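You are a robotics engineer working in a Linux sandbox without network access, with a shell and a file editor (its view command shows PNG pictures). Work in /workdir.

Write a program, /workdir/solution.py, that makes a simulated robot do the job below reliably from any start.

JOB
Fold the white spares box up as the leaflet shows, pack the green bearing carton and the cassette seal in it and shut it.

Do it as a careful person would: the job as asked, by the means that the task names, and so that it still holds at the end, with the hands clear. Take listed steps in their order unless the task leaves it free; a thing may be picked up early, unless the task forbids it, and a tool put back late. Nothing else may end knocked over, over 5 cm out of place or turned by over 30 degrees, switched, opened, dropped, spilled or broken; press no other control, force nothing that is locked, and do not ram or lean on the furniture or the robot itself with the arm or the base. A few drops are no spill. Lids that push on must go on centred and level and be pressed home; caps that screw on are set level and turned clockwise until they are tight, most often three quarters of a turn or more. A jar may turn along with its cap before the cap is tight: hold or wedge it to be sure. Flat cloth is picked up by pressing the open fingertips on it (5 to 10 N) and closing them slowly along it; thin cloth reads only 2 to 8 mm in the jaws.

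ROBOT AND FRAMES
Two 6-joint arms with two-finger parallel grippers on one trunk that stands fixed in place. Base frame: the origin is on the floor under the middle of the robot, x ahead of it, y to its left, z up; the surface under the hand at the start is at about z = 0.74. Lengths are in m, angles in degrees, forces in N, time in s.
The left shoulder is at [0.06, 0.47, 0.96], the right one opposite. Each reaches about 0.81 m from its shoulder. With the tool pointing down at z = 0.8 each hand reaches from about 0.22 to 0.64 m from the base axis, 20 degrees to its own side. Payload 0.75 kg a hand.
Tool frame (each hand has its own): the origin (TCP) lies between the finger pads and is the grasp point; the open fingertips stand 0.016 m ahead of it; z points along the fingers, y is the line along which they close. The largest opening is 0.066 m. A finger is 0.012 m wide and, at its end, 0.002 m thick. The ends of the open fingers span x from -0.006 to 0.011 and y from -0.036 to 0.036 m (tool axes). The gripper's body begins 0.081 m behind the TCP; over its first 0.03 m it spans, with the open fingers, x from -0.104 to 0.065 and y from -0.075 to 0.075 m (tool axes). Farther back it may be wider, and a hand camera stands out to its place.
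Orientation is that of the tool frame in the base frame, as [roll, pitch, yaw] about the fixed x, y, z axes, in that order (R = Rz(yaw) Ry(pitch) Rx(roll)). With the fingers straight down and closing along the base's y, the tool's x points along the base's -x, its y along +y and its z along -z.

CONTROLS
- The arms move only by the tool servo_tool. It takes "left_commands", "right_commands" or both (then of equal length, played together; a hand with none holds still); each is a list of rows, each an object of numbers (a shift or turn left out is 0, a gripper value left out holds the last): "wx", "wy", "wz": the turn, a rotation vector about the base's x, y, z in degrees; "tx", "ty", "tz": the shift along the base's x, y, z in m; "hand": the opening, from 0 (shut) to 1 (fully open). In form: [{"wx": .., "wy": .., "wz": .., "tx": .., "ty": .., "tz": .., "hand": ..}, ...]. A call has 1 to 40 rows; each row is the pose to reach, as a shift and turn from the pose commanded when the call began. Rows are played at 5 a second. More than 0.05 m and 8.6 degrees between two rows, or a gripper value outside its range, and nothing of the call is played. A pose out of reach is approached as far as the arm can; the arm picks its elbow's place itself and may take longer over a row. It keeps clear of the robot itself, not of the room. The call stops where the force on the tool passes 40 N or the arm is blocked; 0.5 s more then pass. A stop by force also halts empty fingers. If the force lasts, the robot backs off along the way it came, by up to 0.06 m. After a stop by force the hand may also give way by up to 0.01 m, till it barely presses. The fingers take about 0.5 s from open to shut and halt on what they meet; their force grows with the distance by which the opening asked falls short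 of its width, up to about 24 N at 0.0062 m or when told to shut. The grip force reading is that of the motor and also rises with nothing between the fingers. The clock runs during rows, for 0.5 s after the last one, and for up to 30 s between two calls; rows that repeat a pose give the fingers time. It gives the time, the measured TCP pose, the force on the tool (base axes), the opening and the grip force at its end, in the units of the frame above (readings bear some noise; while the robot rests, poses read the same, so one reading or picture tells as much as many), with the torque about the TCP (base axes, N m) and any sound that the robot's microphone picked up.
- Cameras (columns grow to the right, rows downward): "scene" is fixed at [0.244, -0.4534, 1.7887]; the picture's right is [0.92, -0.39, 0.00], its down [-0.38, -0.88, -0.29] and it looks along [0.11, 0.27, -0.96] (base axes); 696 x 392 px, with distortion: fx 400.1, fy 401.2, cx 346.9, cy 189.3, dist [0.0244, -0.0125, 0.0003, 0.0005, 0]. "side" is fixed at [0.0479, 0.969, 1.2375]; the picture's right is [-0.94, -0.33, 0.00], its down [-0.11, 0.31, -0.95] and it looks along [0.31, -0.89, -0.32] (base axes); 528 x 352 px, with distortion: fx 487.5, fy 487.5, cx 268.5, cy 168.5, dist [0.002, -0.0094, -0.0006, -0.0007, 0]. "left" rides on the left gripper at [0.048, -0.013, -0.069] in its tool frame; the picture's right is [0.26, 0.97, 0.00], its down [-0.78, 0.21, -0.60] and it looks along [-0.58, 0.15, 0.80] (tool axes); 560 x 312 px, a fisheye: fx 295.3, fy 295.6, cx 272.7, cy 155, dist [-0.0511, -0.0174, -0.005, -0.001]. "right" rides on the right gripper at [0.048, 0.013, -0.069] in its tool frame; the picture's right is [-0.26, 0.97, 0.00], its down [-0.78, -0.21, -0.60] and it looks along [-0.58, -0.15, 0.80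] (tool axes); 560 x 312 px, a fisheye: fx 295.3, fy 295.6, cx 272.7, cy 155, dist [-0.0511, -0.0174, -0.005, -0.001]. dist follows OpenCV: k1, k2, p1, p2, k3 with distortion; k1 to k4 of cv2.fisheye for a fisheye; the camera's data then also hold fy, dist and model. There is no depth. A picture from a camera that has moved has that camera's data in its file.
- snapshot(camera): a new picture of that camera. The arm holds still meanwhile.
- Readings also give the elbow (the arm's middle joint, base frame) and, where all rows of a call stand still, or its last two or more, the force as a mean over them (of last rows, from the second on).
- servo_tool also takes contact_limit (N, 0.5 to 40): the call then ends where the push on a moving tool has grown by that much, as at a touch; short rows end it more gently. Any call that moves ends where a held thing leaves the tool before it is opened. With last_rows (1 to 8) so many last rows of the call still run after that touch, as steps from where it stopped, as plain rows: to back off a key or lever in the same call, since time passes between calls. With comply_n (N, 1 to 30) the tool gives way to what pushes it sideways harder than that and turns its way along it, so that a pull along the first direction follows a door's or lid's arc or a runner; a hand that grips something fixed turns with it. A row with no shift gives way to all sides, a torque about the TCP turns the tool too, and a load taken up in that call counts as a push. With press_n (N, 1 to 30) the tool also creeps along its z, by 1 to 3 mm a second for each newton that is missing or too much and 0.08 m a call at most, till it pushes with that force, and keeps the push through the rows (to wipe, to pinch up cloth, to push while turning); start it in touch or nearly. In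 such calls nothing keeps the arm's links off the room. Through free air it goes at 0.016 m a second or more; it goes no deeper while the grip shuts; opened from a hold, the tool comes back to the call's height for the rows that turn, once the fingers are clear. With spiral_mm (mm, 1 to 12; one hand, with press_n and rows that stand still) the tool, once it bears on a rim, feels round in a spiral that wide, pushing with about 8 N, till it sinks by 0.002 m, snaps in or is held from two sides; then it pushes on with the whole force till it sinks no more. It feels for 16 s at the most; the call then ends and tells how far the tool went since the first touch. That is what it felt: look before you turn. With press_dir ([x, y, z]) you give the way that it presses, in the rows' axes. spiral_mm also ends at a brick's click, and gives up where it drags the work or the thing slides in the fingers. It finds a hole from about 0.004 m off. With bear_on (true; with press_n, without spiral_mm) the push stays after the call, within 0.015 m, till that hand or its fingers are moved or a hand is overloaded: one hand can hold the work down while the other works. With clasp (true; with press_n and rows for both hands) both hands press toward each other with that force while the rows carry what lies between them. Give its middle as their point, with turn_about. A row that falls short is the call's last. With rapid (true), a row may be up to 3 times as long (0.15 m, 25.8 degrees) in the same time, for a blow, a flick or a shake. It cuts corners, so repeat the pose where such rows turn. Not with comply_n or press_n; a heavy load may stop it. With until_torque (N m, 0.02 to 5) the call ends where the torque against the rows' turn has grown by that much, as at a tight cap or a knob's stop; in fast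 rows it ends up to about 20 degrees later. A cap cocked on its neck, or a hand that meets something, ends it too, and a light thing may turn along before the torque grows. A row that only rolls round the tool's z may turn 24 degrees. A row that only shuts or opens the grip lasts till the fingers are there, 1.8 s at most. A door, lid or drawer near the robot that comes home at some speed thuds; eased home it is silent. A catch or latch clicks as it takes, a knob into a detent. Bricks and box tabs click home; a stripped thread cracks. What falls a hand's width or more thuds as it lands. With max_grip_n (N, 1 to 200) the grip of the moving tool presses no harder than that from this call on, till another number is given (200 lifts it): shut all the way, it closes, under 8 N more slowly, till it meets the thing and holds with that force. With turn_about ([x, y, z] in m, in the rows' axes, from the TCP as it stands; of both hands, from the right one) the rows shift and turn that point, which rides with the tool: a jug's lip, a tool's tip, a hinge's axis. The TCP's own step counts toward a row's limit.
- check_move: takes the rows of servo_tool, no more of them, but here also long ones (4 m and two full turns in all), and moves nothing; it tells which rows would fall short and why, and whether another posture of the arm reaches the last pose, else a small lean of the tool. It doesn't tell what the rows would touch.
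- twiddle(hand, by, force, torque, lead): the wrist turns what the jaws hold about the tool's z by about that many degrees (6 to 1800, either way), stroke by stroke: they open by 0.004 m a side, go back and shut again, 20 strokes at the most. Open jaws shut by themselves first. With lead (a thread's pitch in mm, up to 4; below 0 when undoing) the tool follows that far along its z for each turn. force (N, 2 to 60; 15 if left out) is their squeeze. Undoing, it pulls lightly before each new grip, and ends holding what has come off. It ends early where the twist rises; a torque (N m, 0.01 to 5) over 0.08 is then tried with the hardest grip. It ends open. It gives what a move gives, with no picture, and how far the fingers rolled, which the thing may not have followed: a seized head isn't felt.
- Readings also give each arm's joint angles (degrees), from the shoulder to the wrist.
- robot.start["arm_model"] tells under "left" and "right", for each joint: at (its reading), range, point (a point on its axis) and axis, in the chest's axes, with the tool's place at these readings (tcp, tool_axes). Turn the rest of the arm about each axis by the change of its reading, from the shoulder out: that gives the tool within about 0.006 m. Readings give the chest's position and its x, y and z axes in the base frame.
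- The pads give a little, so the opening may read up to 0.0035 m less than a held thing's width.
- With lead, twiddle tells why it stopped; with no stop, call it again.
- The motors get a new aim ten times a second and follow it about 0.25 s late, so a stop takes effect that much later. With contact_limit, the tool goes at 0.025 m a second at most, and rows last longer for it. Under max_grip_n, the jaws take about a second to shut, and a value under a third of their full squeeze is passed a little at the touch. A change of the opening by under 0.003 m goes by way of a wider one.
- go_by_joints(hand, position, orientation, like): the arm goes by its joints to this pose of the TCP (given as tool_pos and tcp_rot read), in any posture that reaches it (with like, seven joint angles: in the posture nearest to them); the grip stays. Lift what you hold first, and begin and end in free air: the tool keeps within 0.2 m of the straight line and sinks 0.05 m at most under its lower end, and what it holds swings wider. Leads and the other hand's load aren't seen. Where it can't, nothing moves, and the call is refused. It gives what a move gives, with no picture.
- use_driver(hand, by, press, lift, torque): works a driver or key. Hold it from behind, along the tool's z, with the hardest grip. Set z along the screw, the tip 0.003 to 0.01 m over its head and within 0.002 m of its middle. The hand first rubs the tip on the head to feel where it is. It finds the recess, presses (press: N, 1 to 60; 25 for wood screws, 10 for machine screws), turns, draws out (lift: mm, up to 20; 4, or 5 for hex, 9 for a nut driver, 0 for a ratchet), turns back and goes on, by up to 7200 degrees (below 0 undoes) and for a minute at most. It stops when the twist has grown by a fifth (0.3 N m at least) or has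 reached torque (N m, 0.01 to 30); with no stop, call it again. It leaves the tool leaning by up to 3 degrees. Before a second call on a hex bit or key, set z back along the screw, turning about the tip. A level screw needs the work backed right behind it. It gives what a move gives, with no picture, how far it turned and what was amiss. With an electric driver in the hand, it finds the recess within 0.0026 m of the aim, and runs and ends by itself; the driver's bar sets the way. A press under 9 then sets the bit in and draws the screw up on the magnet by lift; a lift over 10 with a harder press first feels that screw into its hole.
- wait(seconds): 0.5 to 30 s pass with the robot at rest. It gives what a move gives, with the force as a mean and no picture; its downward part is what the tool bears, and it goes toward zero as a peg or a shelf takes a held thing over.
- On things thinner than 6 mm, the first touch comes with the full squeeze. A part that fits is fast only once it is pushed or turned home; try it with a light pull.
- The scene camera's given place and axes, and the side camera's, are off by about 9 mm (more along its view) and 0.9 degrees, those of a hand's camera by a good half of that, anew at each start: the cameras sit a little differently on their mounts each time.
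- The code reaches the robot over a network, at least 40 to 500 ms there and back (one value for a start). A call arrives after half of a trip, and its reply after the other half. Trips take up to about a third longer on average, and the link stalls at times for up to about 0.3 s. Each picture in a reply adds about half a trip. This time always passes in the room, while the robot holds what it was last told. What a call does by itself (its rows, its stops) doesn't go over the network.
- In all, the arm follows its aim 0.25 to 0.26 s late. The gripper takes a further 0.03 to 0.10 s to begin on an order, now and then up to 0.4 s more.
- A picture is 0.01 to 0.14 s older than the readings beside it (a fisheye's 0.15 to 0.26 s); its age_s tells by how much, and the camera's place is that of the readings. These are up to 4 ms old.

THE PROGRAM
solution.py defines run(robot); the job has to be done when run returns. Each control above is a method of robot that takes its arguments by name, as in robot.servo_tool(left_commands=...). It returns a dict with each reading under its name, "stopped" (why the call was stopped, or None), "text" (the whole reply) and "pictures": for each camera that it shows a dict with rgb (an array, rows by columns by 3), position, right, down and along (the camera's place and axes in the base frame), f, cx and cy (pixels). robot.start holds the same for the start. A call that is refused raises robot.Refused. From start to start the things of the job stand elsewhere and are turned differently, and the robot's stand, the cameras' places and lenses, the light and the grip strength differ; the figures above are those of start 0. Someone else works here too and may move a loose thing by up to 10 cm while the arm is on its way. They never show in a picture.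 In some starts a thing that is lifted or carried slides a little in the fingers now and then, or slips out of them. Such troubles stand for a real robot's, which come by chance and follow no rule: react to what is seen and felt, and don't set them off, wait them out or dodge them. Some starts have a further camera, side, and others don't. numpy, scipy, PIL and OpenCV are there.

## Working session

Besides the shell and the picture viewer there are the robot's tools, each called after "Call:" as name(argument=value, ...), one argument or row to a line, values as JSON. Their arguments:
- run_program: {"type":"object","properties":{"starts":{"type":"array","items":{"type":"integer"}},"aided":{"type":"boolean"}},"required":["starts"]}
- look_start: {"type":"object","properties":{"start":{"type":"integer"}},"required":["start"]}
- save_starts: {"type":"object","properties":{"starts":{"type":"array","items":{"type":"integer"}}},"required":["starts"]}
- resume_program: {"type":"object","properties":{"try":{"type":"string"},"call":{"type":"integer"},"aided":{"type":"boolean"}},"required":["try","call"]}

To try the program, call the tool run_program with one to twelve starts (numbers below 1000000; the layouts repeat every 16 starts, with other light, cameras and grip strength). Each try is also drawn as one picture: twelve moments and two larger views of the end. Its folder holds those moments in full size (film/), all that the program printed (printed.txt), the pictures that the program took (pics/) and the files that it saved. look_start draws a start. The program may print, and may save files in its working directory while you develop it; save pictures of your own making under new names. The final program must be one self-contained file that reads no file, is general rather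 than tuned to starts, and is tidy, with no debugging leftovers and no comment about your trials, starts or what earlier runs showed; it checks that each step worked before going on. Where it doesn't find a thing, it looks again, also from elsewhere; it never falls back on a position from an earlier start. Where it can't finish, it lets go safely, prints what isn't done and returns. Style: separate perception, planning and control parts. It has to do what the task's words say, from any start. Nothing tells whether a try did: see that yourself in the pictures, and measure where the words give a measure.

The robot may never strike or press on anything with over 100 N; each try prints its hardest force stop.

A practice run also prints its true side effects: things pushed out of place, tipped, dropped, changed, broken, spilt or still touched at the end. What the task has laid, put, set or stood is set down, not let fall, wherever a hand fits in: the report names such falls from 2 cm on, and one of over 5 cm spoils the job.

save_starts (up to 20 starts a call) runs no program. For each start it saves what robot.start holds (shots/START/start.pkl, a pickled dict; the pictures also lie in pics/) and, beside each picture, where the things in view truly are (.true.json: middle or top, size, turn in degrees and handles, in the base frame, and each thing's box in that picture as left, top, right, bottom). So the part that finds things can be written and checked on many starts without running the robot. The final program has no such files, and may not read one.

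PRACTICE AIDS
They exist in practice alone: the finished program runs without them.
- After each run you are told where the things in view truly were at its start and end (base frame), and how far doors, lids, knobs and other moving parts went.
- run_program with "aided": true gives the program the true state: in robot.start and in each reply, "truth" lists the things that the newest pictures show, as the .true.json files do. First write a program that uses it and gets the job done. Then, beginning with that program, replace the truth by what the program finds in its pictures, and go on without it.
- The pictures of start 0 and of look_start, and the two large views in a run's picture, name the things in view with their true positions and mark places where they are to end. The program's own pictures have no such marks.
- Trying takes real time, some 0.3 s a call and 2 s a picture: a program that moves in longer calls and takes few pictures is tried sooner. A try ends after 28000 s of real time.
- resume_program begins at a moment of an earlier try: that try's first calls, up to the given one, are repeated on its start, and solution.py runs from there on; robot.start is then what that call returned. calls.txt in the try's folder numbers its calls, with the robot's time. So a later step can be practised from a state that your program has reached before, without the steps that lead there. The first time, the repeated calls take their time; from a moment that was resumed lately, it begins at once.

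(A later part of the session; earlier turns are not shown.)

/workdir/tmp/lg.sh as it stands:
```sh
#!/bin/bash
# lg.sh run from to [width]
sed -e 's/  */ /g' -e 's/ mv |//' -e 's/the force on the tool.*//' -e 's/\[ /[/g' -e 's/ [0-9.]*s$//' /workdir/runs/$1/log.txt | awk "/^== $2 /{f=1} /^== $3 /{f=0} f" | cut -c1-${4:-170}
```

```bash
cd /workdir/tmp; for d in ../runs/062_start*; do echo $d; ./lg.sh $(basename $d) 17 99 260 | grep -v "by scene" | tail -n +5 | awk '/ est /||/setb/||/^ [0-9]* l/' | sed -e 's/| r \[[^]]*\] e\[[^]]*\] F\[[^]]*\] w[0-9]*//' | tail -9 | cut -c1-200; done
```

```text
../runs/062_start48
 526 l [1 69 92] e[1. -0.4 1.6] F[5 -6 -3] w42  flap=107 lid=73 [342 -121 741 19 0]
 527 l [1 71 80] e[1. -0.1 1.3] F[4 -4 -1] w42  lid=77 [342 -120 741 19 0]
 528 l [1 74 66] e[1.3 0.3 -0.4] F[-3 4 3] w44  flap=103 lid=82 [342 -120 742 19 0]
 529 l [2 81 69] e[1.7 0.4 -0.2] F[-5 8 3] w47  back=87 flap=91 lid=85 [342 -120 741 19 0]
 530 l [1 88 62] e[0.7 1.2 0.5] F[7 -11 -2] w59  lid=87 [341 -119 741 20 0]
 531 l [1 89 42] e[0.6 2. -1.4] F[1 -2 5] w59  flap=87 lid=93 [341 -119 741 20 0]
 533 l [1 92 38] e[0.9 4.4 -5.7] F[1 -2 6] w60 [341 -119 741 20 0]
 539 est s0.84/234 box [339.8 -117.8 19.7] err [-1.2 1.2 -0.3] back=87~0.7(0.94)T88 lid=94~1.3(0.95) flap=86~10.0(0.00)
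 541 est s0.84/234 r0.86/165 box [339.5 -117.9 19.8] err [-1.5 1.1 -0.2] back=87~0.6(0.95)T88 lid=92~0.6(0.95) flap=93~10.0(0.94)
../runs/062_start49
 536 l [-1 72 104] e[-1.1 0. 1.5] F[5 -11 -1] w49  back=87 flap=76 lid=73 [343 -131 741 20 0]
 537 l [-1 69 92] e[-1.1 -0.9 1.6] F[4 -7 -3] w40  flap=102 lid=75 [343 -131 741 20 0]
 538 l [-1 70 82] e[-1. -1.4 3. ] F[4 -4 -2] w44  back=89 lid=77 [343 -130 741 20 0]
 539 l [-1 74 66] e[-0.7 -0.4 -0.5] F[-2 1 4] w41  back=90 lid=80 [343 -130 741 20 0]
 540 l [-1 81 67] e[-0.7 0.3 -1.6] F[-5 9 2] w48  back=87 flap=91 lid=86 [342 -130 741 20 0]
 541 l [-1 88 61] e[-1. 1.4 0. ] F[6 -11 -2] w59  [341 -129 741 20 0]
 542 l [-1 90 41] e[-0.9 2.3 -2.5] F[0 -2 5] w59  flap=86 lid=93 [341 -129 741 20 0]
 544 l [-1 91 39] e[-1. 3.4 -4.9] F[1 -1 8] w60 [341 -129 741 20 0]
 550 est s0.86/293 box [342.8 -131. 20.3] err [1.8 -2. 0.3] back=88~0.5(0.94)T88 lid=93~1.0(0.94) flap=63~1.6(0.84)
../runs/062_start50
 540 l [0 69 90] e[0.4 -0.6 -1.3] F[4 -6 -2] w42  flap=107 lid=74 [341 -126 742 20 0]
 541 l [0 71 79] e[0. -0.8 -0.3] F[2 -2 -1] w42  lid=78 [341 -126 742 20 0]
 542 l [1 73 67] e[0.6 -0.9 -0.1] F[-2 4 7] w43  flap=104 lid=81 [341 -125 742 20 0]
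 543 l [2 81 66] e[1.6 0.9 -2.7] F[-4 7 1] w48  back=87 flap=90 lid=87 [339 -124 741 20 0]
 544 l [0 88 59] e[-0.1 1.2 -2.3] F[6 -11 -2] w60  lid=88 [339 -124 741 20 0]
 545 l [0 89 40] e[-0.2 1.4 -3.9] F[0 -3 8] w59  flap=85 lid=94 [339 -124 741 20 0]
 547 l [0 89 39] e[0.2 1.7 -4.1] F[1 -4 9] w60 [339 -124 741 20 0]
 553 est s0.86/261 box [344.7 -119.2 20.3] err [5.7 4.8 0.3] back=87~1.2(0.97)T88 lid=94~2.0(0.97) flap=68~1.9(0.90)
 555 est s0.86/261 r0.88/152 box [344.7 -119.3 20.4] err [5.7 4.7 0.4] back=87~1.0(0.96)T88 lid=93~1.1(0.96) flap=68~1.8(0.90)
../runs/062_start51
 900 l [2 69 90] e[1.7 -0.3 -1. ] F[5 -6 -3] w42  flap=103 lid=74 [345 -133 742 21 0]
 901 l [2 71 79] e[1.6 -0. -0.1] F[4 -5 -4] w42  lid=78 [345 -133 742 21 0]
 902 l [2 73 66] e[2.4 -1. -0.8] F[-1 3 7] w42  lid=81 [345 -133 742 21 0]
 903 l [2 81 67] e[2. 0.4 -1.6] F[-4 7 2] w48  back=87 flap=91 lid=86 [344 -132 741 21 0]
 904 l [1 89 60] e[0.8 2. -1.2] F[7 -11 -3] w60  lid=88 [343 -131 741 21 0]
 905 l [1 90 40] e[1.4 2.4 -4.1] F[2 -4 8] w60  flap=84 lid=94 [343 -131 741 21 0]
 907 l [2 91 39] e[2. 3.8 -4.7] F[-2 1 9] w60 [343 -131 741 21 0]
 913 est s0.84/263 box [340. -130.3 21.5] err [-3. 0.7 0.5] back=88~1.1(0.97)T88 lid=92~1.8(0.97) flap=91~10.0(0.00)
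 915 est s0.85/264 r0.81/189 box [339.8 -130.2 21.6] err [-3.2 0.8 0.6] back=88~1.0(0.93)T88 lid=90~0.9(0.92) flap=91~10.0(0.94)
../runs/062_start52
 526 l [1 68 93] e[0.5 -1. 1.7] F[5 -5 -2] w42  flap=110 lid=74 [342 -120 741 20 0]
 527 l [1 71 81] e[0.5 -0.5 1.9] F[4 -3 -2] w42  lid=78 [342 -120 741 20 0]
 528 l [0 74 68] e[0.3 -0.6 0.9] F[0 2 7] w44  flap=105 lid=82 [341 -119 741 20 0]
 529 l [0 80 69] e[-0.5 -0.7 0.4] F[-5 8 2] w48  back=87 flap=91 lid=86 [341 -120 741 20 0]
 530 l [0 89 60] e[0.2 2.3 -1.5] F[8 -11 -3] w60  lid=88 [340 -120 741 20 0]
 531 l [0 90 42] e[0.5 2.3 -1.3] F[1 -2 5] w60  far=89 flap=86 lid=94 [340 -120 741 20 0]
 533 l [1 90 40] e[0.7 3.2 -4.1] F[-1 0 7] w60 [340 -119 741 20 0]
 539 est s0.88/339 box [340.1 -125.3 19.6] err [0.1 -6.3 -0.4] back=88~0.9(0.93)T88 lid=91~1.9(0.91) flap=61~3.7(0.93) nbe=85~2.3T90
 541 est s0.87/302 r0.88/157 box [339.9 -124.9 19.5] err [-0.1 -5.9 -0.5] back=88~0.8(0.92)T88 lid=91~0.7(0.92) flap=62~1.6(0.97) nbe=85~2.3T90
../runs/062_start54
 725 l [0 68 95] e[-0.2 -1.2 4. ] F[4 -8 -2] w45  flap=101 lid=70 [340 -137 742 20 0]
 726 l [0 70 85] e[-0.4 -2. 5.7] F[3 -6 -2] w42  flap=106 lid=74 [339 -136 741 20 0]
 727 l [0 74 67] e[0.1 -0.6 0.1] F[-1 2 2] w42  flap=102 lid=79 [339 -136 741 20 0]
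 728 l [-1 81 68] e[-0.7 0.6 -0.4] F[-4 8 1] w48  back=87 flap=91 lid=84 [339 -135 741 20 0]
 729 l [-2 87 63] e[-1.9 0.3 1.9] F[6 -12 -2] w60  [339 -135 741 20 0]
 730 l [-2 89 41] e[-1.7 1.9 -3.1] F[0 -2 5] w60  flap=87 lid=93 [339 -135 741 20 0]
 732 l [-2 93 36] e[-1.6 5.4 -7.6] F[0 -1 5] w60 [339 -135 741 20 0]
 738 est s0.77/287 box [344.2 -129.5 21.3] err [5.2 5.5 1.3] back=100~1.8(0.76)T88 lid=76~1.5(0.98) flap=82~10.0(0.94) nbe=82~2.4T90
 740 est s0.73/303 r0.86/187 box [344.5 -129.5 21.2] err [5.5 5.5 1.2] back=103~1.1(0.78)T88 lid=77~1.1(0.96) flap=82~10.0(0.96) nbe=82~2.4T90
../runs/062_start55
 513 l [-21 72 104] e[-0.8 -0.6 2.5] F[6 -10 0] w48  flap=82 lid=70 [351 -122 741 19 0]
 514 l [-20 68 92] e[-0.5 -1.4 1.3] F[4 -7 -3] w44  flap=103 lid=75 [351 -122 741 19 0]
 515 l [-21 70 81] e[-0.9 -1.2 1.9] F[2 -4 -2] w43  lid=79 [351 -122 741 19 0]
 516 l [-21 72 68] e[-0.9 -2.1 1.1] F[-1 2 7] w44  flap=101 lid=83 [351 -121 741 19 0]
 517 l [-20 80 67] e[-0.5 -0.1 -1.6] F[-4 8 2] w47  back=87 flap=90 lid=87 [350 -121 741 19 0]
 518 l [-21 86 61] e[-1. -0.5 -0. ] F[6 -12 -2] w59  [350 -120 741 19 0]
 519 l [-21 89 41] e[-1.3 1.6 -2.4] F[0 -1 5] w59  flap=86 lid=94 [350 -120 741 19 0]
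 521 l [-21 89 40] e[-1.3 1.8 -3.8] F[-1 -1 8] w60 [350 -120 741 19 0]
 527 est s0.86/306 box [347.2 -122.6 18.8] err [-2.8 -2.6 -0.2] back=88~0.5(0.94)T88 lid=92~1.1(0.94) flap=58~1.9(0.84)
../runs/062_start57
 541 l [0 70 80] e[-0.3 -1.7 1.5] F[3 -3 -2] w42  flap=107 lid=78 [357 -119 742 18 0]
 542 l [-1 72 67] e[-1. -1.8 0.6] F[0 2 8] w43  flap=102 lid=81 [356 -119 742 18 0]
 543 l [-1 81 66] e[-1.1 0.2 -2.7] F[-5 8 2] w48  back=87 flap=91 lid=86 [355 -118 741 19 0]
 544 l [-2 87 60] e[-2. 0.5 -1. ] F[7 -10 -2] w60  [355 -118 741 19 0]
 545 l [-2 89 40] e[-2.2 2.2 -3.3] F[1 -2 6] w60  flap=86 lid=94 [355 -118 741 19 0]
 547 l [-2 90 39] e[-1.5 2.8 -4.9] F[0 -1 8] w60 [355 -118 741 19 0]
 553 est s0.85/243 box [356.3 -114. 19.3] err [1.3 4. 0.3] back=87~0.9(0.98)T88 lid=95~1.5(0.98) flap=56~3.1(0.91)
 555 est s0.85/243 r0.76/144 box [356. -113.9 19.2] err [1. 4.1 0.2] back=87~0.7(0.98)T88 lid=95~1.3(0.98) flap=56~2.9(0.91)
 557 est s0.86/243 r0.84/102 box [356.2 -113.9 19.2] err [1.2 4.1 0.2] back=87~0.7(0.98)T88 lid=95~1.2(0.98) flap=55~2.9(0.91)
../runs/062_start59
 576 l [2 68 91] e[2.5 -1.5 -0.1] F[6 -6 -3] w42  flap=103 lid=73 [349 -125 741 17 0]
 577 l [2 70 81] e[2.2 -1.3 1.7] F[5 -6 -2] w42  lid=77 [349 -125 741 17 0]
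 578 l [2 72 68] e[1.6 -1.6 0.7] F[1 1 4] w44  flap=100 lid=80 [349 -125 741 17 0]
 579 l [1 79 67] e[1. -1.1 -1.7] F[-6 8 2] w48  back=87 flap=91 lid=86 [348 -124 741 18 0]
 580 l [0 86 59] e[0.2 -1.1 -1.7] F[8 -14 -2] w60  lid=88 [348 -124 741 18 0]
 581 l [0 88 41] e[0.2 0.8 -3. ] F[1 -3 6] w60  flap=86 lid=93 [348 -124 741 18 0]
 583 l [1 90 39] e[0.6 2.6 -4.4] F[-4 3 7] w61 back=89 [348 -124 741 18 0]
 590 est s0.75/321 box [344.5 -124.8 18.3] err [-3.5 -0.8 0.3] back=88~0.8(0.88)T88 lid=90~1.9(0.88) flap=61~3.2(0.84) nbe=84~2.3T89
 592 est s0.75/321 r0.79/117 box [344.5 -124.8 18.3] err [-3.5 -0.8 0.3] back=88~0.7(0.90)T88 lid=91~0.7(0.90) flap=59~1.6(0.91) nbe=84~2.3T89
../runs/062_start61
 594 l [-1 69 91] e[-0.6 -0.8 -0.1] F[4 -7 -3] w42  flap=107 lid=74 [386 -110 741 21 0]
 595 l [-1 70 80] e[-0.6 -1.2 0.9] F[3 -3 -2] w42  lid=77 [386 -110 741 21 0]
 596 l [-1 72 67] e[-0.7 -2.2 0.5] F[-1 2 7] w44  flap=105 lid=81 [386 -110 741 21 0]
 597 l [-1 79 66] e[-1.4 -1. -2.4] F[-4 6 3] w48  back=87 flap=90 lid=86 [385 -110 741 21 0]
 598 l [-2 87 60] e[-2. 0.5 -1.1] F[6 -11 -2] w60  [385 -110 741 21 0]
 599 l [-2 88 41] e[-1.9 1. -3. ] F[-1 0 6] w60  far=90 flap=86 lid=94 [385 -110 741 21 0]
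 601 l [-2 89 39] e[-1.8 1.8 -4.7] F[0 -3 9] w60 [385 -110 741 21 0]
 607 est s0.83/242 box [382.8 -109.9 21.2] err [-2.2 0.1 0.2] back=88~0.6(0.95)T88 lid=93~1.4(0.95) flap=56~3.0(0.76)
 609 est s0.83/242 r0.82/163 box [382.8 -109.8 21.1] err [-2.2 0.2 0.1] back=88~0.6(0.94)T88 lid=93~1.2(0.93) flap=55~2.5(0.76)
../runs/062_start62
../runs/062_start63
 528 l [-1 68 75] e[-1.4 -6.6 8.5] F[1 -1 8] w43  flap=15 lid=88 [353 -110 741 19 0]
 529 l [0 80 70] e[-0. -0.6 1.3] F[-6 10 1] w47  flap=34 [352 -109 741 19 0]
 530 l [0 86 64] e[0.2 -1.1 3.4] F[6 -10 -1] w59  flap=36 [352 -109 741 19 0]
 531 l [2 80 64] e[1.6 -7. 20.7] F[-2 3 23] w59  flap=44 lid=86 [355 -113 741 19 0]
setback: the lid does not come down
 532 l [2 77 70] e[0.8 -3.2 6.2] F[2 -2 -5] w66 back=88 [355 -113 741 19 0]
 539 est s0.88/223 box [357.7 -109.4 19.2] err [2.7 2.6 0.2] back=37~4.1(0.85)T50 lid=66~4.5(0.92)T52 flap=88~10.0(0.92)T43
 541 est s0.89/221 r0.42/132 box [357.6 -109.2 19.2] err [2.6 2.8 0.2] back=45~2.0(0.82)T50 lid=57~2.3(0.84)T52 flap=88~10.0(0.68)T43
 544 est s0.78/269 r0.80/88 box [357.5 -109.3 19.1] err [2.5 2.7 0.1] back=94~0.5(0.66)T50 lid=75~2.3(0.66)T52 flap=82~1.0(0.91)T43
```

```bash
cd /workdir/tmp; for d in ../runs/062_start*; do echo $(basename $d) $(grep "^==" $d/log.txt | sed 's/== \([0-9]*\).*call \([0-9]*\).*/\1 \2/' | awk 'NR>1{printf "%s:%d ", k, $2-p} {k=$1;p=$2}'); done; grep -n -B4 -A3 "^setback" ../runs/062_start54/log.txt ../runs/062_start59/log.txt ../runs/062_start63/log.txt | sed -e 's/  */ /g' -e 's/..\/runs\/062_start//' -e 's/log.txt//' | cut -c1-190
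```

```text
062_start48 0:64 1:44 2:16 3:15 4:34 5:23 6:24 7:23 8:26 9:44 10:25 11:24 12:36 13:31 14:21 15:18 16:17
062_start49 0:74 1:28 2:17 3:18 4:34 5:19 6:24 7:23 8:21 9:44 10:28 11:24 12:33 13:33 14:26 15:34 16:17
062_start50 0:57 1:46 2:15 3:14 4:37 5:26 6:25 7:23 8:21 9:50 10:28 11:24 12:36 13:32 14:25 15:19 16:17
062_start51 0:48 1:348 2:14 3:16 4:38 5:23 6:26 7:26 8:27 9:62 10:29 11:25 12:37 13:62 14:22 15:31 16:17
062_start52 0:41 1:41 2:14 3:14 4:35 5:23 6:26 7:20 8:23 9:63 10:26 11:23 12:34 13:33 14:26 15:19 16:17
062_start54 0:52 1:43 2:18 3:14 4:30 5:26 6:24 7:25 8:25 9:214 10:24 11:25 12:36 13:34 14:47 15:30 16:17
062_start55 0:51 1:45 2:15 3:26 4:29 5:20 6:25 7:22 8:21 9:50 10:27 11:24 12:30 13:31 14:23 15:18 16:17
062_start57 0:67 1:47 2:15 3:14 4:34 5:23 6:26 7:27 8:25 9:44 10:24 11:23 12:35 13:33 14:25 15:18 16:19
062_start59 0:76 1:60 2:14 3:14 4:32 5:20 6:23 7:20 8:25 9:69 10:24 11:26 12:35 13:37 14:22 15:18 16:17
062_start61 0:71 1:44 2:14 3:14 4:31 5:23 6:20 7:23 8:34 9:68 10:25 11:22 12:36 13:35 14:43 15:30 16:17
062_start62 0:100
062_start63 0:61 1:45 2:24 3:14 4:32 5:23 6:22 7:19 8:22 9:42 10:27 11:24 12:31 13:35 14:23 15:18 16:17
54/-130- 350 est s0.83/283 l0.74/58 box [ 378. -134.4 4.8] err [7. 7.6 0.8] rim=43~3.4T54 inner=58~3.5T48 0.5s
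54/-131- 354 mv | l [-17 85 41] e[-1.6 0.1 1. ] F[ 4 -7 -2] w50 ffe=88 front=77 inner=49 nfe=88 rim=56 [371 -142 741 4 0]
54/-132- 355 mv | l [-18 90 21] e[-3.3 2.5 -5.5] F[ 0 -3 9] w53 far=90 front=81 inner=83 near=90 rim=47 [371 -142 741 4 0]
54/-133- ! 356 stopped in row 2 (right hand): the force on the tool passed its limit at 40 N (t []
54/:134:setback: stopped in row 2 (right hand): the force on the tool passed its limit at 40 N (the readings are from after the stop); the commanded pose is now the measured one
54/-135- 357 mv | l [-22 88 13] e[0.7 0.3 0. ] F[0 2 0] w47 ffe=89 front=86 inner=69 rim=71 [371 -141 741 4 0]
54/-136- 359 mv | r [-20 -33 7] e[-0.3 1.8 0.3] F[2 2 2] w16 far=85 ffe=83 front=50 inner=49 near=86 nfe=84 rim=54 [372 -136 741 4 0]
54/-137- 363 est s0.80/377 box [ 379.2 -129.5 4.5] err [7.2 7.5 0.5] front=54~0.8(0.94) rim=45~4.4(0.96) inner=59~7.6(0.96) 0.3s
--
54/-140- 373 est s0.81/272 l0.97/59 box [ 379.6 -129.1 4.5] err [6.6 6.9 0.5] rim=48~3.3T54 0.5s
54/-141- 375 mv | l [-16 85 42] e[-1.2 0.1 2. ] F[ 1 -2 2] w50 ffe=87 front=77 nfe=88 [373 -136 741 4 0]
54/-142- 376 mv | l [-19 91 19] e[-3.7 4. -7.3] F[ 4 -8 5] w53 far=89 ffe=89 front=83 inner=82 near=89 rim=51 [373 -136 741 4 0]
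54/-143- ! 377 stopped in row 2 (right hand): the force on the tool passed its limit at 40 N (t []
54/:144:setback: stopped in row 2 (right hand): the force on the tool passed its limit at 40 N (the readings are from after the stop); the commanded pose is now the measured one
54/-145- 378 mv | l [-23 90 11] e[0.3 0.2 0.1] F[ 0 -2 1] w47 front=86 inner=69 nfe=89 rim=72 [373 -132 741 4 0]
54/-146- 380 mv | r [-19 -35 7] e[0.2 0.9 0.8] F[-3 -2 4] w16 far=85 ffe=83 front=50 inner=50 near=86 nfe=84 rim=54 [374 -126 741 4 0]
54/-147- 384 est s0.79/385 box [ 380.3 -119. 4.2] err [6.3 7. 0.2] front=54~0.8(0.95) rim=49~4.3(0.96) inner=54~7.5(0.96) 0.3s
--
59/-36- 97 est s1.00/264 l0.86/103 box [ 403. -220.1 -17. ] err [-2. -0.1 0. ] 0.1s
59/-37- 102 est s1.00/226 r1.00/35 box [ 402.9 -220.1 -17. ] err [-2.1 -0.1 0. ] 0.2s
59/-38- 104 mv | l [-74 177 5] e[-2.8 0. 0.4] F[-3 4 14] w0 | r [ 0 -126 3] e[-0.4 -0.5 0.5] F[ 1 0 25] w0 [405 -220 741 -17 0]
59/-39- ! 105 stopped in row 4 (right hand): the force on the tool passed its limit at 40 N (t []
59/:40:setback: stopped in row 4 (right hand): the force on the tool passed its limit at 40 N (the readings are from after the stop); the commanded pose is now the measured one
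59/-41- 106 mv | l [-66 178 6] e[0.2 1.1 0.1] F[ 3 -2 0] w16 [409 -223 742 -17 0]
59/-42- 108 mv | r [ 4 -127 4] e[-0.1 -0.4 0. ] F[ 1 0 -1] w16 [409 -222 742 -17 0]
59/-43- 112 est s1.00/302 box [ 406.4 -221.7 -17.3] err [-1.6 0.3 -0.3] 0.1s
--
59/-125- 323 est s0.75/298 l0.52/56 box [ 379. -131.2 3.9] err [-3. 0.8 -0.1] 0.2s
59/-126- 325 mv | l [-19 86 41] e[-3.5 -1.5 7.2] F[-4 7 19] w60 far=81 ffe=104 front=92 inner=50 near=82 nfe=108 rim=41 [382 -132 741 4 0]
59/-127- 326 mv | l [-18 81 40] e[-3. -5.7 13.4] F[-10 14 23] w53 inner=56 nfe=106 [382 -133 741 4 0]
59/-128- ! 327 stopped in row 8 (left hand): the force on the tool passed its limit at 40 N (th []
59/:129:setback: stopped in row 8 (left hand): the force on the tool passed its limit at 40 N (the readings are from after the stop); the commanded pose is now the measured one
59/-130- 328 mv | l [-19 87 29] e[-0.3 0.5 0.2] F[ 4 -6 -2] w49 far=86 ffe=89 front=86 inner=91 near=86 nfe=89 rim=39 [382 -133 741 4 0]
59/-131- 330 mv | r [-22 -33 7] e[-2.5 4.1 2.2] F[0 2 3] w15 far=83 ffe=82 front=51 inner=55 nfe=83 rim=25 [385 -134 741 4 0]
59/-132- 334 est s0.88/402 box [ 382.7 -133.9 3.8] err [-2.3 1.1 -0.2] front=52~0.7(0.92) rim=23~4.0(0.93) inner=60~4.0(0.93) 0.9s
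--
63/-47- 137 est s0.95/315 box [ 437.3 -239.4 -17.9] err [4.3 3.6 0.1] far=83~0.6(0.97) ffe=-1~1.4(0.85) fbe=-0~1.5(0.85)T-1 0.1s
63/-48- 140 est s0.92/184 r1.00/73 box [ 437.5 -239.6 -17.9] err [4.5 3.4 0.1] 0.1s
63/-49- 142 mv | r [100 1 31] e[-3. 0.6 -4.2] F[-10 -4 2] w9 far=76 [428 -242 742 -18 0]
63/-50- ! 143 stopped in row 2 (right hand): the held thing left the tool; the commanded pose []
63/:51:setback: stopped in row 2 (right hand): the held thing left the tool; the commanded pose is now the measured one
63/-52- 144 mv | r [101 0 32] e[-0.3 -0.2 0.1] F[-3 -1 0] w21 far=81 [437 -244 741 -18 0]
63/-53- 147 est s0.96/316 box [ 441.1 -240. -17.9] err [4.1 4. 0.1] far=83~0.6(0.97) ffe=-1~1.4(0.85) fbe=-1~1.4(0.86)T-1 0.1s
63/-54-== 3 raise the near side: call 148 t=372.30
--
63/-211- 528 mv | l [-1 68 75] e[-1.4 -6.6 8.5] F[ 1 -1 8] w43 | r [ -3 -81 57] e[-3.7 15.2 -0.1] F[-3 -1 1] w52 flap=15 lid=88 [353 -110 741 19 0]
63/-212- 529 mv | l [ 0 80 70] e[-0. -0.6 1.3] F[-6 10 1] w47 | r [ -2 -87 56] e[-3. 9.1 -1. ] F[-2 0 0] w52 flap=34 [352 -109 741 19 0]
63/-213- 530 mv | l [ 0 86 64] e[ 0.2 -1.1 3.4] F[ 6 -10 -1] w59 | r [ -2 -87 56] e[-3. 9.1 -1. ] F[-2 0 0] w52 flap=36 [352 -109 741 19 0]
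63/-214- 531 mv | l [ 2 80 64] e[ 1.6 -7. 20.7] F[-2 3 23] w59 | r [ -2 -87 56] e[-2.8 9. -1. ] F[-1 0 1] w52 flap=44 lid=86 [355 -113 741 19 0]
63/:215:setback: the lid does not come down
63/-216- 532 mv | l [ 2 77 70] e[ 0.8 -3.2 6.2] F[ 2 -2 -5] w66 back=88 [355 -113 741 19 0]
63/-217- 534 mv | r [ -2 -83 57] e[-0.1 5.3 1.4] F[-6 -2 1] w66 back=84 lid=68 [355 -113 741 19 0]
63/-218- 539 est s0.88/223 box [ 357.7 -109.4 19.2] err [2.7 2.6 0.2] back=37~4.1(0.85)T50 lid=66~4.5(0.92)T52 flap=88~10.0(0.92)T43 0.7s
```

```bash
cd /workdir/tmp; ./lg.sh 062_start54 9 10 190 | grep -v "^setback" ; ./lg.sh 062_start59 9 10 190 | grep -v "^setback"
```

```text
== 9 roll the inner wall over until its tabs click: call 275 t=810.80
 278 est s0.79/214 r0.94/98 box [404.1 -237.5 0.6] err [8.1 7.5 0.6]
 280 r [97 -21 19] e[-0.8 -1. -0.9] F[8 5 0] w2 far=86 ffe=83 [397 -245 741 0 0]
 281 r [76 94 19] e[1.9 -3.6 -1.4] F[-9 -8 2] w2 [374 -137 742 4 0]
 282 r [99 -22 19] e[1.1 -2.5 -1.5] F[-1 -1 2] w30 [374 -137 742 4 0]
 285 est s0.86/377 box [379.9 -130. 5. ] err [5.9 7. 1. ]
 288 est s0.88/274 r1.00/69 box [380.1 -129.8 5. ] err [6.1 7.2 1. ]
 291 r [-14 -36 5] e[3.7 0. 0.3] F[2 3 18] w0 [374 -138 741 4 0]
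 295 est s0.87/284 l0.31/52 box [378.6 -131.9 5. ] err [6.6 7.1 1. ]
 297 l [-22 87 34] e[-7.4 -1. -0.3] F[-2 3 10] w60 ffe=98 front=91 inner=40 near=85 nfe=97 rim=60 [372 -140 741 4 0]
 298 l [-23 91 16] e[-8.2 4.2 -10.6] F[-3 3 7] w53 far=90 ffe=90 front=88 near=90 nfe=90 rim=94 [372 -140 741 4 0]
 299 l [-25 89 17] e[-9.9 -9.7 2.8] F[-4 11 10] w20 inner=63 rim=96 [372 -140 741 4 0]
 300 l [-22 91 17] e[-6.8 -7.2 2.9] F[-2 2 3] w50 inner=52 rim=92 [372 -140 741 4 0]
 304 est s0.78/382 box [377.4 -134.1 4.8] err [6.4 6.9 0.8] front=52~0.8(0.93) rim=39~4.7(0.91) inner=72~7.9(0.91)
 307 est s0.83/277 r0.53/90 box [377.5 -134. 4.7] err [6.5 7. 0.7] rim=42~3.9T54 inner=72~4.1T33
 309 r [-19 -36 5] e[-1.8 -0.1 0.1] F[-2 0 28] w0 far=85 ffe=84 front=50 inner=33 near=86 nfe=84 rim=54 [371 -140 741 4 0]
 313 est s0.81/267 l0.52/65 box [378.1 -133.2 4.7] err [7.1 6.8 0.7] rim=43~3.7T54 inner=70~3.9T33
 315 l [-18 83 34] e[-3. -3.1 1.7] F[1 -4 4] w48 ffe=88 front=82 inner=55 nfe=88 rim=56 [371 -140 741 4 0]
 316 l [-19 90 20] e[-4.5 2.9 -7. ] F[2 -8 4] w53 far=88 front=84 inner=67 near=88 rim=65 [371 -140 741 4 0]
 317 l [-22 92 16] e[-7. -6.6 2.1] F[-5 12 9] w17 front=89 inner=81 rim=84 [371 -140 741 4 0]
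 318 l [-19 95 15] e[-4.1 -3.6 1.3] F[-6 10 3] w51 inner=68 rim=80 [371 -140 741 4 0]
 322 est s0.78/387 box [377.2 -134. 4.7] err [7.2 7. 0.7] front=52~0.8(0.95) rim=39~4.6(0.96) inner=72~7.6(0.96)
 325 est s0.80/273 r0.53/87 box [377.5 -133.8 4.7] err [7.5 7.2 0.7] rim=41~3.9T54 inner=73~4.1T44
 327 r [-17 -36 5] e[0.2 -0.5 0.2] F[1 3 25] w0 far=85 ffe=84 front=50 inner=44 near=86 nfe=84 rim=54 [371 -140 741 4 0]
 331 est s0.79/269 l0.51/65 box [378. -133.3 4.7] err [7. 7.7 0.7] rim=43~3.6T54 inner=71~3.8T44
 333 l [-15 83 35] e[-0.1 -2.8 2.3] F[2 -3 4] w47 ffe=88 front=82 inner=56 nfe=88 [371 -141 741 4 0]
 334 l [-17 93 15] e[-2.5 5.6 -11.9] F[2 -4 2] w52 far=88 front=86 inner=75 near=88 rim=66 [371 -141 741 4 0]
 335 l [-21 91 14] e[-6.1 -7.4 0.2] F[-5 10 7] w17 front=89 inner=85 rim=82 [371 -141 741 4 0]
 336 l [-20 94 14] e[-4.6 -4.1 0.4] F[-3 4 2] w50 inner=72 rim=78 [371 -141 741 4 0]
 340 est s0.77/390 box [377.7 -134.7 4.8] err [6.7 7.3 0.8] front=52~0.8(0.94) rim=39~4.6(0.96) inner=73~7.6(0.96)
 343 est s0.80/298 r0.96/91 box [377.7 -134.8 4.8] err [6.7 7.2 0.8] rim=41~3.8T54 inner=61~3.8T48
 346 r [-18 -35 5] e[-0.6 0.6 0.3] F[-6 -3 26] w0 far=85 ffe=84 front=50 inner=48 near=86 nfe=84 rim=54 [371 -141 741 4 0]
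 350 est s0.83/283 l0.74/58 box [378. -134.4 4.8] err [7. 7.6 0.8] rim=43~3.4T54 inner=58~3.5T48
 354 l [-17 85 41] e[-1.6 0.1 1. ] F[4 -7 -2] w50 ffe=88 front=77 inner=49 nfe=88 rim=56 [371 -142 741 4 0]
 355 l [-18 90 21] e[-3.3 2.5 -5.5] F[0 -3 9] w53 far=90 front=81 inner=83 near=90 rim=47 [371 -142 741 4 0]
 ! 356 stopped in row 2 (right hand): 
 357 l [-22 88 13] e[0.7 0.3 0. ] F[0 2 0] w47 ffe=89 front=86 inner=69 rim=71 [371 -141 741 4 0]
 359 r [-20 -33 7] e[-0.3 1.8 0.3] F[2 2 2] w16 far=85 ffe=83 front=50 inner=49 near=86 nfe=84 rim=54 [372 -136 741 4 0]
 363 est s0.80/377 box [379.2 -129.5 4.5] err [7.2 7.5 0.5] front=54~0.8(0.94) rim=45~4.4(0.96) inner=59~7.6(0.96)
 366 est s0.88/277 r0.95/87 box [379.2 -129.5 4.6] err [7.2 7.5 0.6] rim=46~3.7T54 inner=55~3.7T49
 369 r [-19 -36 5] e[-1.3 -0.4 0.4] F[-5 -1 27] w0 [373 -136 741 4 0]
 373 est s0.81/272 l0.97/59 box [379.6 -129.1 4.5] err [6.6 6.9 0.5] rim=48~3.3T54
 375 l [-16 85 42] e[-1.2 0.1 2. ] F[1 -2 2] w50 ffe=87 front=77 nfe=88 [373 -136 741 4 0]
 376 l [-19 91 19] e[-3.7 4. -7.3] F[4 -8 5] w53 far=89 ffe=89 front=83 inner=82 near=89 rim=51 [373 -136 741 4 0]
 ! 377 stopped in row 2 (right hand): 
 378 l [-23 90 11] e[0.3 0.2 0.1] F[0 -2 1] w47 front=86 inner=69 nfe=89 rim=72 [373 -132 741 4 0]
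 380 r [-19 -35 7] e[0.2 0.9 0.8] F[-3 -2 4] w16 far=85 ffe=83 front=50 inner=50 near=86 nfe=84 rim=54 [374 -126 741 4 0]
 384 est s0.79/385 box [380.3 -119. 4.2] err [6.3 7. 0.2] front=54~0.8(0.95) rim=49~4.3(0.96) inner=54~7.5(0.96)
 387 est s0.86/293 r0.91/85 box [380.4 -119. 4.2] err [6.4 7. 0.2]
 389 r [-19 -38 5] e[-1.4 -2.2 0.5] F[-6 -3 29] w0 [374 -126 741 4 0]
 393 est s0.83/282 l0.93/68 box [380.7 -119. 4.2] err [6.7 7. 0.2]
 395 l [-15 85 40] e[-0.2 -0.3 1.1] F[0 -1 4] w50 ffe=88 front=77 inner=52 nfe=88 [374 -126 741 4 0]
 396 l [-18 91 19] e[-2.9 3.7 -7.4] F[5 -7 5] w53 far=89 front=83 inner=82 near=89 [374 -126 741 4 0]
 397 l [-23 92 14] e[-8. -6.3 -0. ] F[-4 13 7] w16 ffe=90 front=89 inner=90 nfe=90 rim=78 [374 -126 741 4 0]
 398 l [-20 95 15] e[-4.6 -3.9 1.3] F[-6 9 3] w51 front=87 inner=76 rim=74 [374 -126 741 4 0]
 402 est s0.79/384 box [380.6 -119.4 4.2] err [6.6 6.6 0.2] front=52~0.8(0.94) rim=39~4.6(0.96) inner=73~7.5(0.96)
 405 est s0.88/255 r0.74/90 box [380.4 -119.3 4.3] err [6.4 6.7 0.3] rim=40~3.9T54 inner=64~3.9T50
 407 r [-21 -37 5] e[-3.5 -1.3 0.5] F[-4 -2 30] w0 far=85 ffe=84 front=50 inner=50 near=86 nfe=84 rim=54 [374 -126 741 4 0]
 411 est s0.80/253 l0.68/65 box [381.2 -118.6 4.2] err [7.2 7.4 0.2] rim=40~3.8T54 inner=64~3.8T50
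 415 l [-16 85 39] e[-0.7 -1. 0.5] F[0 -2 5] w49 ffe=88 front=78 inner=54 nfe=88 [374 -126 741 4 0]
 416 l [-19 91 20] e[-3.8 4.3 -6.9] F[2 -6 7] w53 far=89 front=83 inner=83 near=89 rim=52 [374 -126 741 4 0]
 417 l [-24 92 14] e[-8.8 -6.3 -0. ] F[-5 11 9] w16 ffe=90 front=89 inner=90 rim=78 [374 -125 741 4 0]
 418 l [-15 98 14] e[0.2 -0.3 0. ] F[-2 4 2] w51 inner=84 rim=70 [374 -125 741 4 0]
 422 est s0.79/390 box [380.4 -119.3 4.4] err [7.4 6.7 0.4] front=52~0.8(0.96) rim=39~4.6(0.96) inner=72~7.5(0.96)
 425 est s0.85/263 r0.63/92 box [380.4 -119.2 4.4] err [7.4 6.8 0.4] rim=40~3.9T54 inner=65~4.0T51
 427 r [-18 -36 5] e[-0.8 -0.5 0.6] F[-1 3 25] w0 far=85 ffe=83 front=50 inner=51 near=86 nfe=84 rim=54 [374 -125 741 4 0]
 431 est s0.79/257 l0.67/63 box [381.5 -118.2 4.3] err [7.5 6.8 0.3] rim=40~3.8T54 inner=65~3.8T51
 433 l [-16 84 40] e[-1.5 -1.9 2. ] F[0 -1 4] w48 ffe=88 front=79 inner=53 nfe=88 [374 -126 741 4 0]
 434 l [-19 91 20] e[-4.3 3.5 -6.8] F[3 -7 5] w53 far=89 front=83 inner=80 near=89 [374 -126 741 4 0]
 435 l [-24 92 14] e[-8.8 -6.7 0.2] F[-3 11 6] w15 front=89 inner=94 rim=76 [374 -125 741 4 0]
 436 l [-17 97 15] e[-2. -2. 0.9] F[-2 5 1] w51 inner=99 rim=73 [374 -125 741 4 0]
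 440 est s0.80/385 box [380.7 -120.7 4.4] err [6.7 6.3 0.4] front=52~0.8(0.96) rim=39~4.6(0.96) inner=73~7.5(0.96)
 443 est s0.87/255 r0.87/91 box [380.7 -120.8 4.4] err [6.7 6.2 0.4] rim=43~3.8T54 inner=66~3.7T54
 445 r [-19 -36 5] e[-1.1 -0.1 1. ] F[-4 -3 30] w0 far=85 ffe=84 front=50 inner=54 near=86 nfe=84 rim=54 [374 -127 741 4 0]
 449 est s0.81/257 l0.64/67 box [381.2 -119.5 4.3] err [7.2 7.5 0.3] rim=43~3.7T54 inner=66~3.6T54
 451 l [-16 84 36] e[-0.7 -2.1 0.8] F[1 -1 4] w47 ffe=88 front=78 inner=63 nfe=88 rim=50 [374 -127 741 4 0]
 452 l [-19 90 18] e[-3.7 3.4 -8.1] F[2 -4 6] w53 far=89 front=83 inner=88 near=89 rim=47 [374 -127 741 4 0]
 453 l [-23 92 13] e[-8.2 -6.4 -1.3] F[-4 11 6] w15 front=89 inner=94 rim=76 [374 -126 741 4 0]
 454 l [-19 94 14] e[-4.5 -4.4 0.4] F[-2 6 2] w50 front=87 inner=82 rim=68 [374 -126 741 4 0]
 458 est s0.79/389 box [380.1 -119.9 4.5] err [7.1 7.1 0.5] front=52~0.8(0.97) rim=39~4.6(0.96) inner=73~7.5(0.96)
 461 est s0.83/263 r0.88/90 box [380.1 -119.9 4.5] err [7.1 7.1 0.5] rim=42~3.7T54 inner=67~3.7T55
 463 r [-20 -37 5] e[-2.8 -1.6 0.7] F[-4 -2 32] w0 far=85 ffe=84 front=50 inner=55 near=86 nfe=84 rim=54 [373 -126 741 4 0]
 467 est s0.82/255 l0.64/67 box [381. -118.9 4.4] err [7. 7.1 0.4] rim=42~3.6T54 inner=66~3.5T55
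 469 l [-18 84 36] e[-2.5 -1.8 0.2] F[0 -2 5] w48 ffe=88 front=79 inner=60 nfe=88 [374 -126 741 4 0]
 470 l [-20 91 18] e[-4.6 3.8 -8.3] F[4 -6 5] w53 far=89 front=84 inner=85 near=89 rim=52 [374 -126 741 4 0]
 471 l [-24 93 12] e[-8.8 -6.1 -2.1] F[-6 13 8] w14 front=89 inner=98 rim=73 [374 -125 741 4 0]
 475 est s0.87/171 r0.45/55 box [379.9 -122.5 4.4] err [6.9 7.5 0.4] ffe=84~6.5T90 nfe=82~5.2T90
 477 r [86 95 55] e[0.8 -2.1 -1.9] F[6 6 14] w0 inner=108 [373 -130 743 4 1]
 478 r [86 95 55] e[0.9 -2.4 -1.9] F[6 6 21] w0 [373 -130 743 4 1]
 479 r [86 94 54] e[0.7 -2.9 -2.1] F[8 10 25] w0 inner=105 rim=75 [373 -130 743 4 1]
 480 r [86 93 54] e[0.8 -3.5 -2.2] F[-7 -5 25] w0 inner=103 rim=77 [373 -130 742 4 0]
 481 r [86 93 54] e[0.7 -3.8 -2.7] F[5 8 29] w0 inner=101 rim=80 [373 -130 742 4 0]
 ! 482 ['heard: click, click']
 482 l [-23 95 11] e[-9.3 -7.2 -3.3] F[-3 9 3] w8 [372 -129 742 3 0]
 483 l [-14 101 11] e[0. -1.4 -2.7] F[2 -5 0] w50 ffe=90 inner=89 nfe=90 rim=91 [372 -129 742 3 0]
 488 est s0.71/367 box [378.6 -123. 3.8] err [6.6 7. 0.8] front=90~0.8(0.95)
== 9 roll the inner wall over until its tabs click: call 302 t=887.80
 305 est s0.98/284 r0.96/97 box [401.7 -242.5 -0.2] err [-2.3 1.5 -0.2] inner=9~1.8T1
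 308 r [-99 -19 19] e[-1.5 0.6 -0.8] F[-5 -3 1] w2 [403 -244 742 0 0]
 309 r [-120 85 20] e[-0.2 -0.6 -0.5] F[-5 -7 3] w2 near=87 [382 -132 741 4 0]
 310 r [-97 -19 20] e[0.1 0.5 0.1] F[-4 -4 1] w30 near=85 [382 -132 742 4 0]
 313 est s0.79/379 box [379. -131.1 3.9] err [-3. 0.9 -0.1]
 313 bearing carton by scene: True q0.58 [0.4071 0.0826 -7. ] true ([0.411, 0.088, 0.754], -12.0)
 316 est s0.77/302 r0.73/60 box [378.8 -131.2 3.9] err [-3.2 0.8 -0.1]
 319 r [-20 -37 5] e[-2. -0.8 0.2] F[1 0 26] w0 [382 -132 741 4 0]
 323 est s0.75/298 l0.52/56 box [379. -131.2 3.9] err [-3. 0.8 -0.1]
 325 l [-19 86 41] e[-3.5 -1.5 7.2] F[-4 7 19] w60 far=81 ffe=104 front=92 inner=50 near=82 nfe=108 rim=41 [382 -132 741 4 0]
 326 l [-18 81 40] e[-3. -5.7 13.4] F[-10 14 23] w53 inner=56 nfe=106 [382 -133 741 4 0]
 ! 327 stopped in row 8 (left hand): 
 328 l [-19 87 29] e[-0.3 0.5 0.2] F[4 -6 -2] w49 far=86 ffe=89 front=86 inner=91 near=86 nfe=89 rim=39 [382 -133 741 4 0]
 330 r [-22 -33 7] e[-2.5 4.1 2.2] F[0 2 3] w15 far=83 ffe=82 front=51 inner=55 nfe=83 rim=25 [385 -134 741 4 0]
 334 est s0.88/402 box [382.7 -133.9 3.8] err [-2.3 1.1 -0.2] front=52~0.7(0.92) rim=23~4.0(0.93) inner=60~4.0(0.93)
 334 bearing carton by scene: True q0.64 [0.4082 0.0896 -12. ] true ([0.411, 0.088, 0.754], -12.0)
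 337 est s0.79/324 r0.84/55 box [382.8 -133.7 3.7] err [-2.2 1.3 -0.3]
 340 r [-16 -35 5] e[1.4 1.1 0.2] F[-2 2 20] w0 [385 -134 741 4 0]
 344 est s0.82/322 l0.60/58 box [382.5 -133.9 3.7] err [-2.5 1.1 0.7]
 350 l [-17 90 34] e[-2.3 0.9 1.4] F[-2 3 6] w60 far=86 ffe=102 front=85 inner=78 near=84 nfe=89 rim=32 [385 -135 741 3 0]
 351 l [-19 92 20] e[-3.9 5.3 -6.7] F[-2 4 6] w53 ffe=89 front=87 inner=96 near=86 rim=39 [385 -135 741 3 0]
 352 l [-22 97 10] e[-7.2 -1.4 -3.6] F[-6 14 5] w8 front=90 inner=121 near=88 rim=59 [385 -135 741 3 0]
 356 est s0.79/171 r0.72/18 box [380.1 -138.2 3.2] err [-0.9 0.8 0.2] rim=68~2.1T60 inner=111~2.1T120 ffe=80~1.7T90 nfe=83~1.1T90
 358 r [75 96 57] e[-0.1 -1.3 0. ] F[5 7 17] w0 far=88 [381 -139 743 3 1]
 359 r [75 95 56] e[-0.1 -2.1 -0.1] F[7 10 23] w0 rim=60 [381 -139 742 3 0]
 360 r [75 95 56] e[0. -2.3 -0.2] F[6 10 30] w0 inner=118 [381 -139 742 3 0]
 361 l [-25 97 10] e[-11.7 -5.3 -4.1] F[1 0 2] w9 inner=114 rim=66 [381 -139 742 3 0]
 362 l [-25 97 9] e[-11.5 -5.4 -4.4] F[1 -1 1] w9 inner=112 rim=68 [381 -140 742 3 0]
 363 l [-25 97 9] e[-11.7 -5.5 -4.8] F[1 -2 2] w9 inner=102 rim=78 [380 -140 741 3 0]
 ! 364 ['heard: click, click']
 364 l [-29 95 9] e[-16.1 -7.4 -5.1] F[0 0 3] w9 inner=99 rim=81 [382 -141 741 4 0]
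 365 l [-14 104 11] e[-0.6 1.2 -2.9] F[-6 11 1] w50 inner=95 rim=84 [382 -141 741 4 0]
 370 est s0.84/341 box [377.7 -140.5 4.2] err [-3.3 0.5 0.2] front=91~0.6(0.95)
```

```bash
cd /workdir/tmp; for d in ../runs/060_start* ../runs/062_start*; do b=$(basename $d); echo "$b $(./lg.sh $b 9 10 300 | grep " est " | grep " l[01]" | head -1 | sed -e 's/.* l\([01][^ ]*\) .*err \(\[[^]]*\]\).*/l\1 \2/')"; ./lg.sh $b 9 10 300 | grep -E "^ [0-9]+ l " | head -3 | sed -E -e 's/ (far|near|ffe|nfe|fbe|nbe)=[-0-9]+//g' -e 's/F\[[^]]*\] //' -e 's/ \[[0-9]{3} .*//' -e 's/^ [0-9]+ l//' | tr '\n' '|'; echo; done
```

```text
060_start32 l0.49/57 [-2.3 3.5 0.9]
 [-21 87 33] e[-5.9 -0.2 -1.2] w60 front=91 inner=55 rim=50| [-21 87 22] e[-6.1 0.4 -4.4] w52 inner=67 rim=59| [-21 97 11] e[-5.8 -2.1 -3.2] w8 inner=110 rim=70|
060_start33 l0.55/44 [0.1 -3.9 -0.2]
 [-18 89 34] e[-2.9 1.1 -0.2] w60 front=91 inner=57 rim=49| [-19 90 21] e[-3.6 2.9 -5.9] w52 inner=73 rim=59| [-20 97 9] e[-4.5 -1.4 -4.4] w8 inner=110 rim=70|
060_start35 l0.12/56 [-2. 3.2 -0.2]
 [-22 86 41] e[-6.7 -1.8 6.3] w60 front=92 inner=50 rim=40| [-21 80 40] e[-5.8 -6.7 13.8] w52 inner=54| [-24 85 32] e[-0.3 -1. 2. ] w48 front=84 inner=88|
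060_start36 l0.73/63 [0.2 -4.6 -0.3]
 [-17 85 33] e[-1.9 -2.3 -1.2] w60 front=91 inner=60 rim=46| [-17 88 20] e[-2.2 0.8 -6.5] w52 inner=74 rim=56| [-17 98 10] e[-2.3 -0.4 -4.2] w8 inner=111 rim=69|
060_start37 l0.23/43 [-1.7 0. 0.2]
 [-18 86 37] e[-3. -1.6 2.7] w60 front=91 inner=77 rim=26| [-18 85 30] e[-3.2 -2.3 3.3] w52 inner=91| [-20 90 26] e[-4.8 -8.8 12.4] w24 front=89 inner=112 rim=38|
060_start39 l0.51/57 [-1.9 -1.4 0.4]
 [-20 88 32] e[-5.2 0.4 -2.4] w60 front=91 inner=57 rim=52| [-21 90 18] e[-6.2 2.5 -8. ] w52 inner=75 rim=60| [-22 96 11] e[-6.9 -2.4 -3.1] w8 inner=109 rim=71|
060_start40 l0.56/52 [2.9 4. 0.9]
 [-17 85 40] e[-1.9 -3. 5.5] w60 front=92 inner=50 rim=44| [-17 82 37] e[-1.9 -5.4 10.6] w53 inner=62 rim=39| [-20 96 10] e[-4.7 -2.5 -4. ] w8 front=90 inner=110 rim=70|
060_start41 l0.62/50 [1.7 4.9 1.3]
 [-18 85 41] e[-2.6 -2.5 6. ] w60 front=92 inner=48 rim=46| [-18 82 39] e[-2.9 -4.6 12.3] w52 inner=58 rim=41| [-21 97 9] e[-6.1 -1.8 -5.1] w8 front=90 inner=110 rim=70|
060_start42 l0.18/49 [4.8 -0.4 -0.7]
 [-18 86 41] e[-2.6 -2.1 6.2] w60 front=92 inner=52 rim=42| [-17 81 38] e[-1.7 -6.1 11.7] w53 inner=63 rim=38| [-19 97 9] e[-3.9 -1.4 -5. ] w8 front=90 inner=115 rim=64|
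060_start44 l0.84/73 [-0.6 3.2 1. ]
 [-17 85 44] e[-1.6 -2.8 9. ] w60 front=93 inner=40 rim=47| [-16 81 43] e[-1.3 -6.4 16.9] w53 inner=44| [-15 88 32] e[0.5 0.7 -1.1] w60 front=91 inner=71 rim=39|
060_start45 l0.41/46 [-1.1 1.1 0.3]
 [-21 85 39] e[-5.5 -2.6 4.8] w60 front=92 inner=45 rim=48| [-21 82 37] e[-5.8 -4.9 10.8] w53 inner=58 rim=42| [-23 95 10] e[-7.8 -3.6 -3.7] w8 front=90 inner=110 rim=70|
060_start46 l0.44/55 [-1.8 -0.6 -0.1]
 [-19 86 36] e[-4.1 -1.9 1.3] w60 front=91 inner=69 rim=33| [-20 86 26] e[-4.6 -0.5 -0.7] w52 inner=88| [-20 92 21] e[-5.1 -6.9 7.3] w20 front=89 inner=114 rim=45|
062_start48 l0.53/62 [-2. 2.6 0.7]
 [-21 87 33] e[-6.3 -0.4 -0.8] w60 front=91 inner=55 rim=47| [-21 89 19] e[-6.4 2.3 -7.5] w53 inner=78 rim=52| [-21 97 10] e[-6.5 -1.5 -3.8] w8 inner=116 rim=63|
062_start49 l0.50/48 [1.6 -2.2 0.2]
 [-18 84 40] e[-3.4 -3.8 5.7] w60 front=92 inner=50 rim=45| [-18 80 36] e[-3. -7. 10.] w53 inner=67 rim=36| [-19 96 12] e[-4.3 -3. -1.9] w8 inner=115 rim=65|
062_start50 l0.57/63 [6.7 5.4 0.7]
 [-18 85 40] e[-2.6 -2.5 5.9] w60 front=92 inner=52 rim=43| [-17 81 37] e[-1.9 -6.1 10.1] w53 inner=67 rim=38| [-19 96 10] e[-4.2 -2.8 -3.3] w8 inner=114 rim=66|
062_start51 l0.45/55 [-2.2 3.3 0.7]
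 [-18 85 35] e[-2.6 -2.3 0.4] w60 front=91 inner=76 rim=28| [-18 84 27] e[-2.5 -3.1 0.9] w53 inner=90| [-19 90 24] e[-4. -8.7 9.9] w22 front=89 inner=113 rim=41|
062_start52 l0.44/62 [-0.3 -4.9 -0.6]
 [-19 87 36] e[-4.3 -0.6 1.9] w60 front=91 inner=77 rim=24| [-20 86 27] e[-4.6 -1. 0.2] w53 inner=92 rim=26| [-20 92 24] e[-5.1 -7. 9.8] w24 front=89 inner=113 rim=39|
062_start54 l0.31/52 [6.6 7.1 1. ]
 [-22 87 34] e[-7.4 -1. -0.3] w60 front=91 inner=40 rim=60| [-23 91 16] e[-8.2 4.2 -10.6] w53 front=88 rim=94| [-25 89 17] e[-9.9 -9.7 2.8] w20 inner=63 rim=96|
062_start55 l0.54/46 [-3.1 -0.5 -0. ]
 [-18 85 41] e[-2.8 -2.5 6.4] w60 front=92 inner=46 rim=47| [-17 82 38] e[-2. -4.9 11.1] w53 inner=65 rim=38| [-19 97 10] e[-3.9 -2.1 -4.1] w8 front=90 inner=110 rim=70|
062_start57 l0.54/52 [0.8 5.2 1.1]
 [-19 89 33] e[-3.9 1.4 -1. ] w60 front=91 inner=60 rim=46| [-19 91 21] e[-4.3 3.5 -5.9] w53 inner=78 rim=52| [-20 97 13] e[-4.8 -1.2 -0.9] w8 inner=117 rim=63|
062_start59 l0.52/56 [-3. 0.8 -0.1]
 [-19 86 41] e[-3.5 -1.5 7.2] w60 front=92 inner=50 rim=41| [-18 81 40] e[-3. -5.7 13.4] w53 inner=56| [-19 87 29] e[-0.3 0.5 0.2] w49 front=86 inner=91 rim=39|
062_start61 l0.50/46 [-1.3 1.1 -0.3]
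 [-17 86 37] e[-2.1 -1.8 2.5] w60 front=91 inner=75 rim=25| [-17 84 29] e[-2.2 -3.2 2.7] w53 inner=90| [-18 90 26] e[-3.5 -8.4 11.9] w23 front=89 inner=113 rim=38|
062_start62 

062_start63 l0.66/44 [4.2 3.4 0.5]
 [-16 82 43] e[-0.9 -5.7 8.6] w60 front=92 inner=51 rim=39| [-16 78 42] e[-0.7 -9. 15.4] w53 inner=56| [-13 92 30] e[1.7 -6.7 16. ] w8 front=91 inner=122 rim=56|
```

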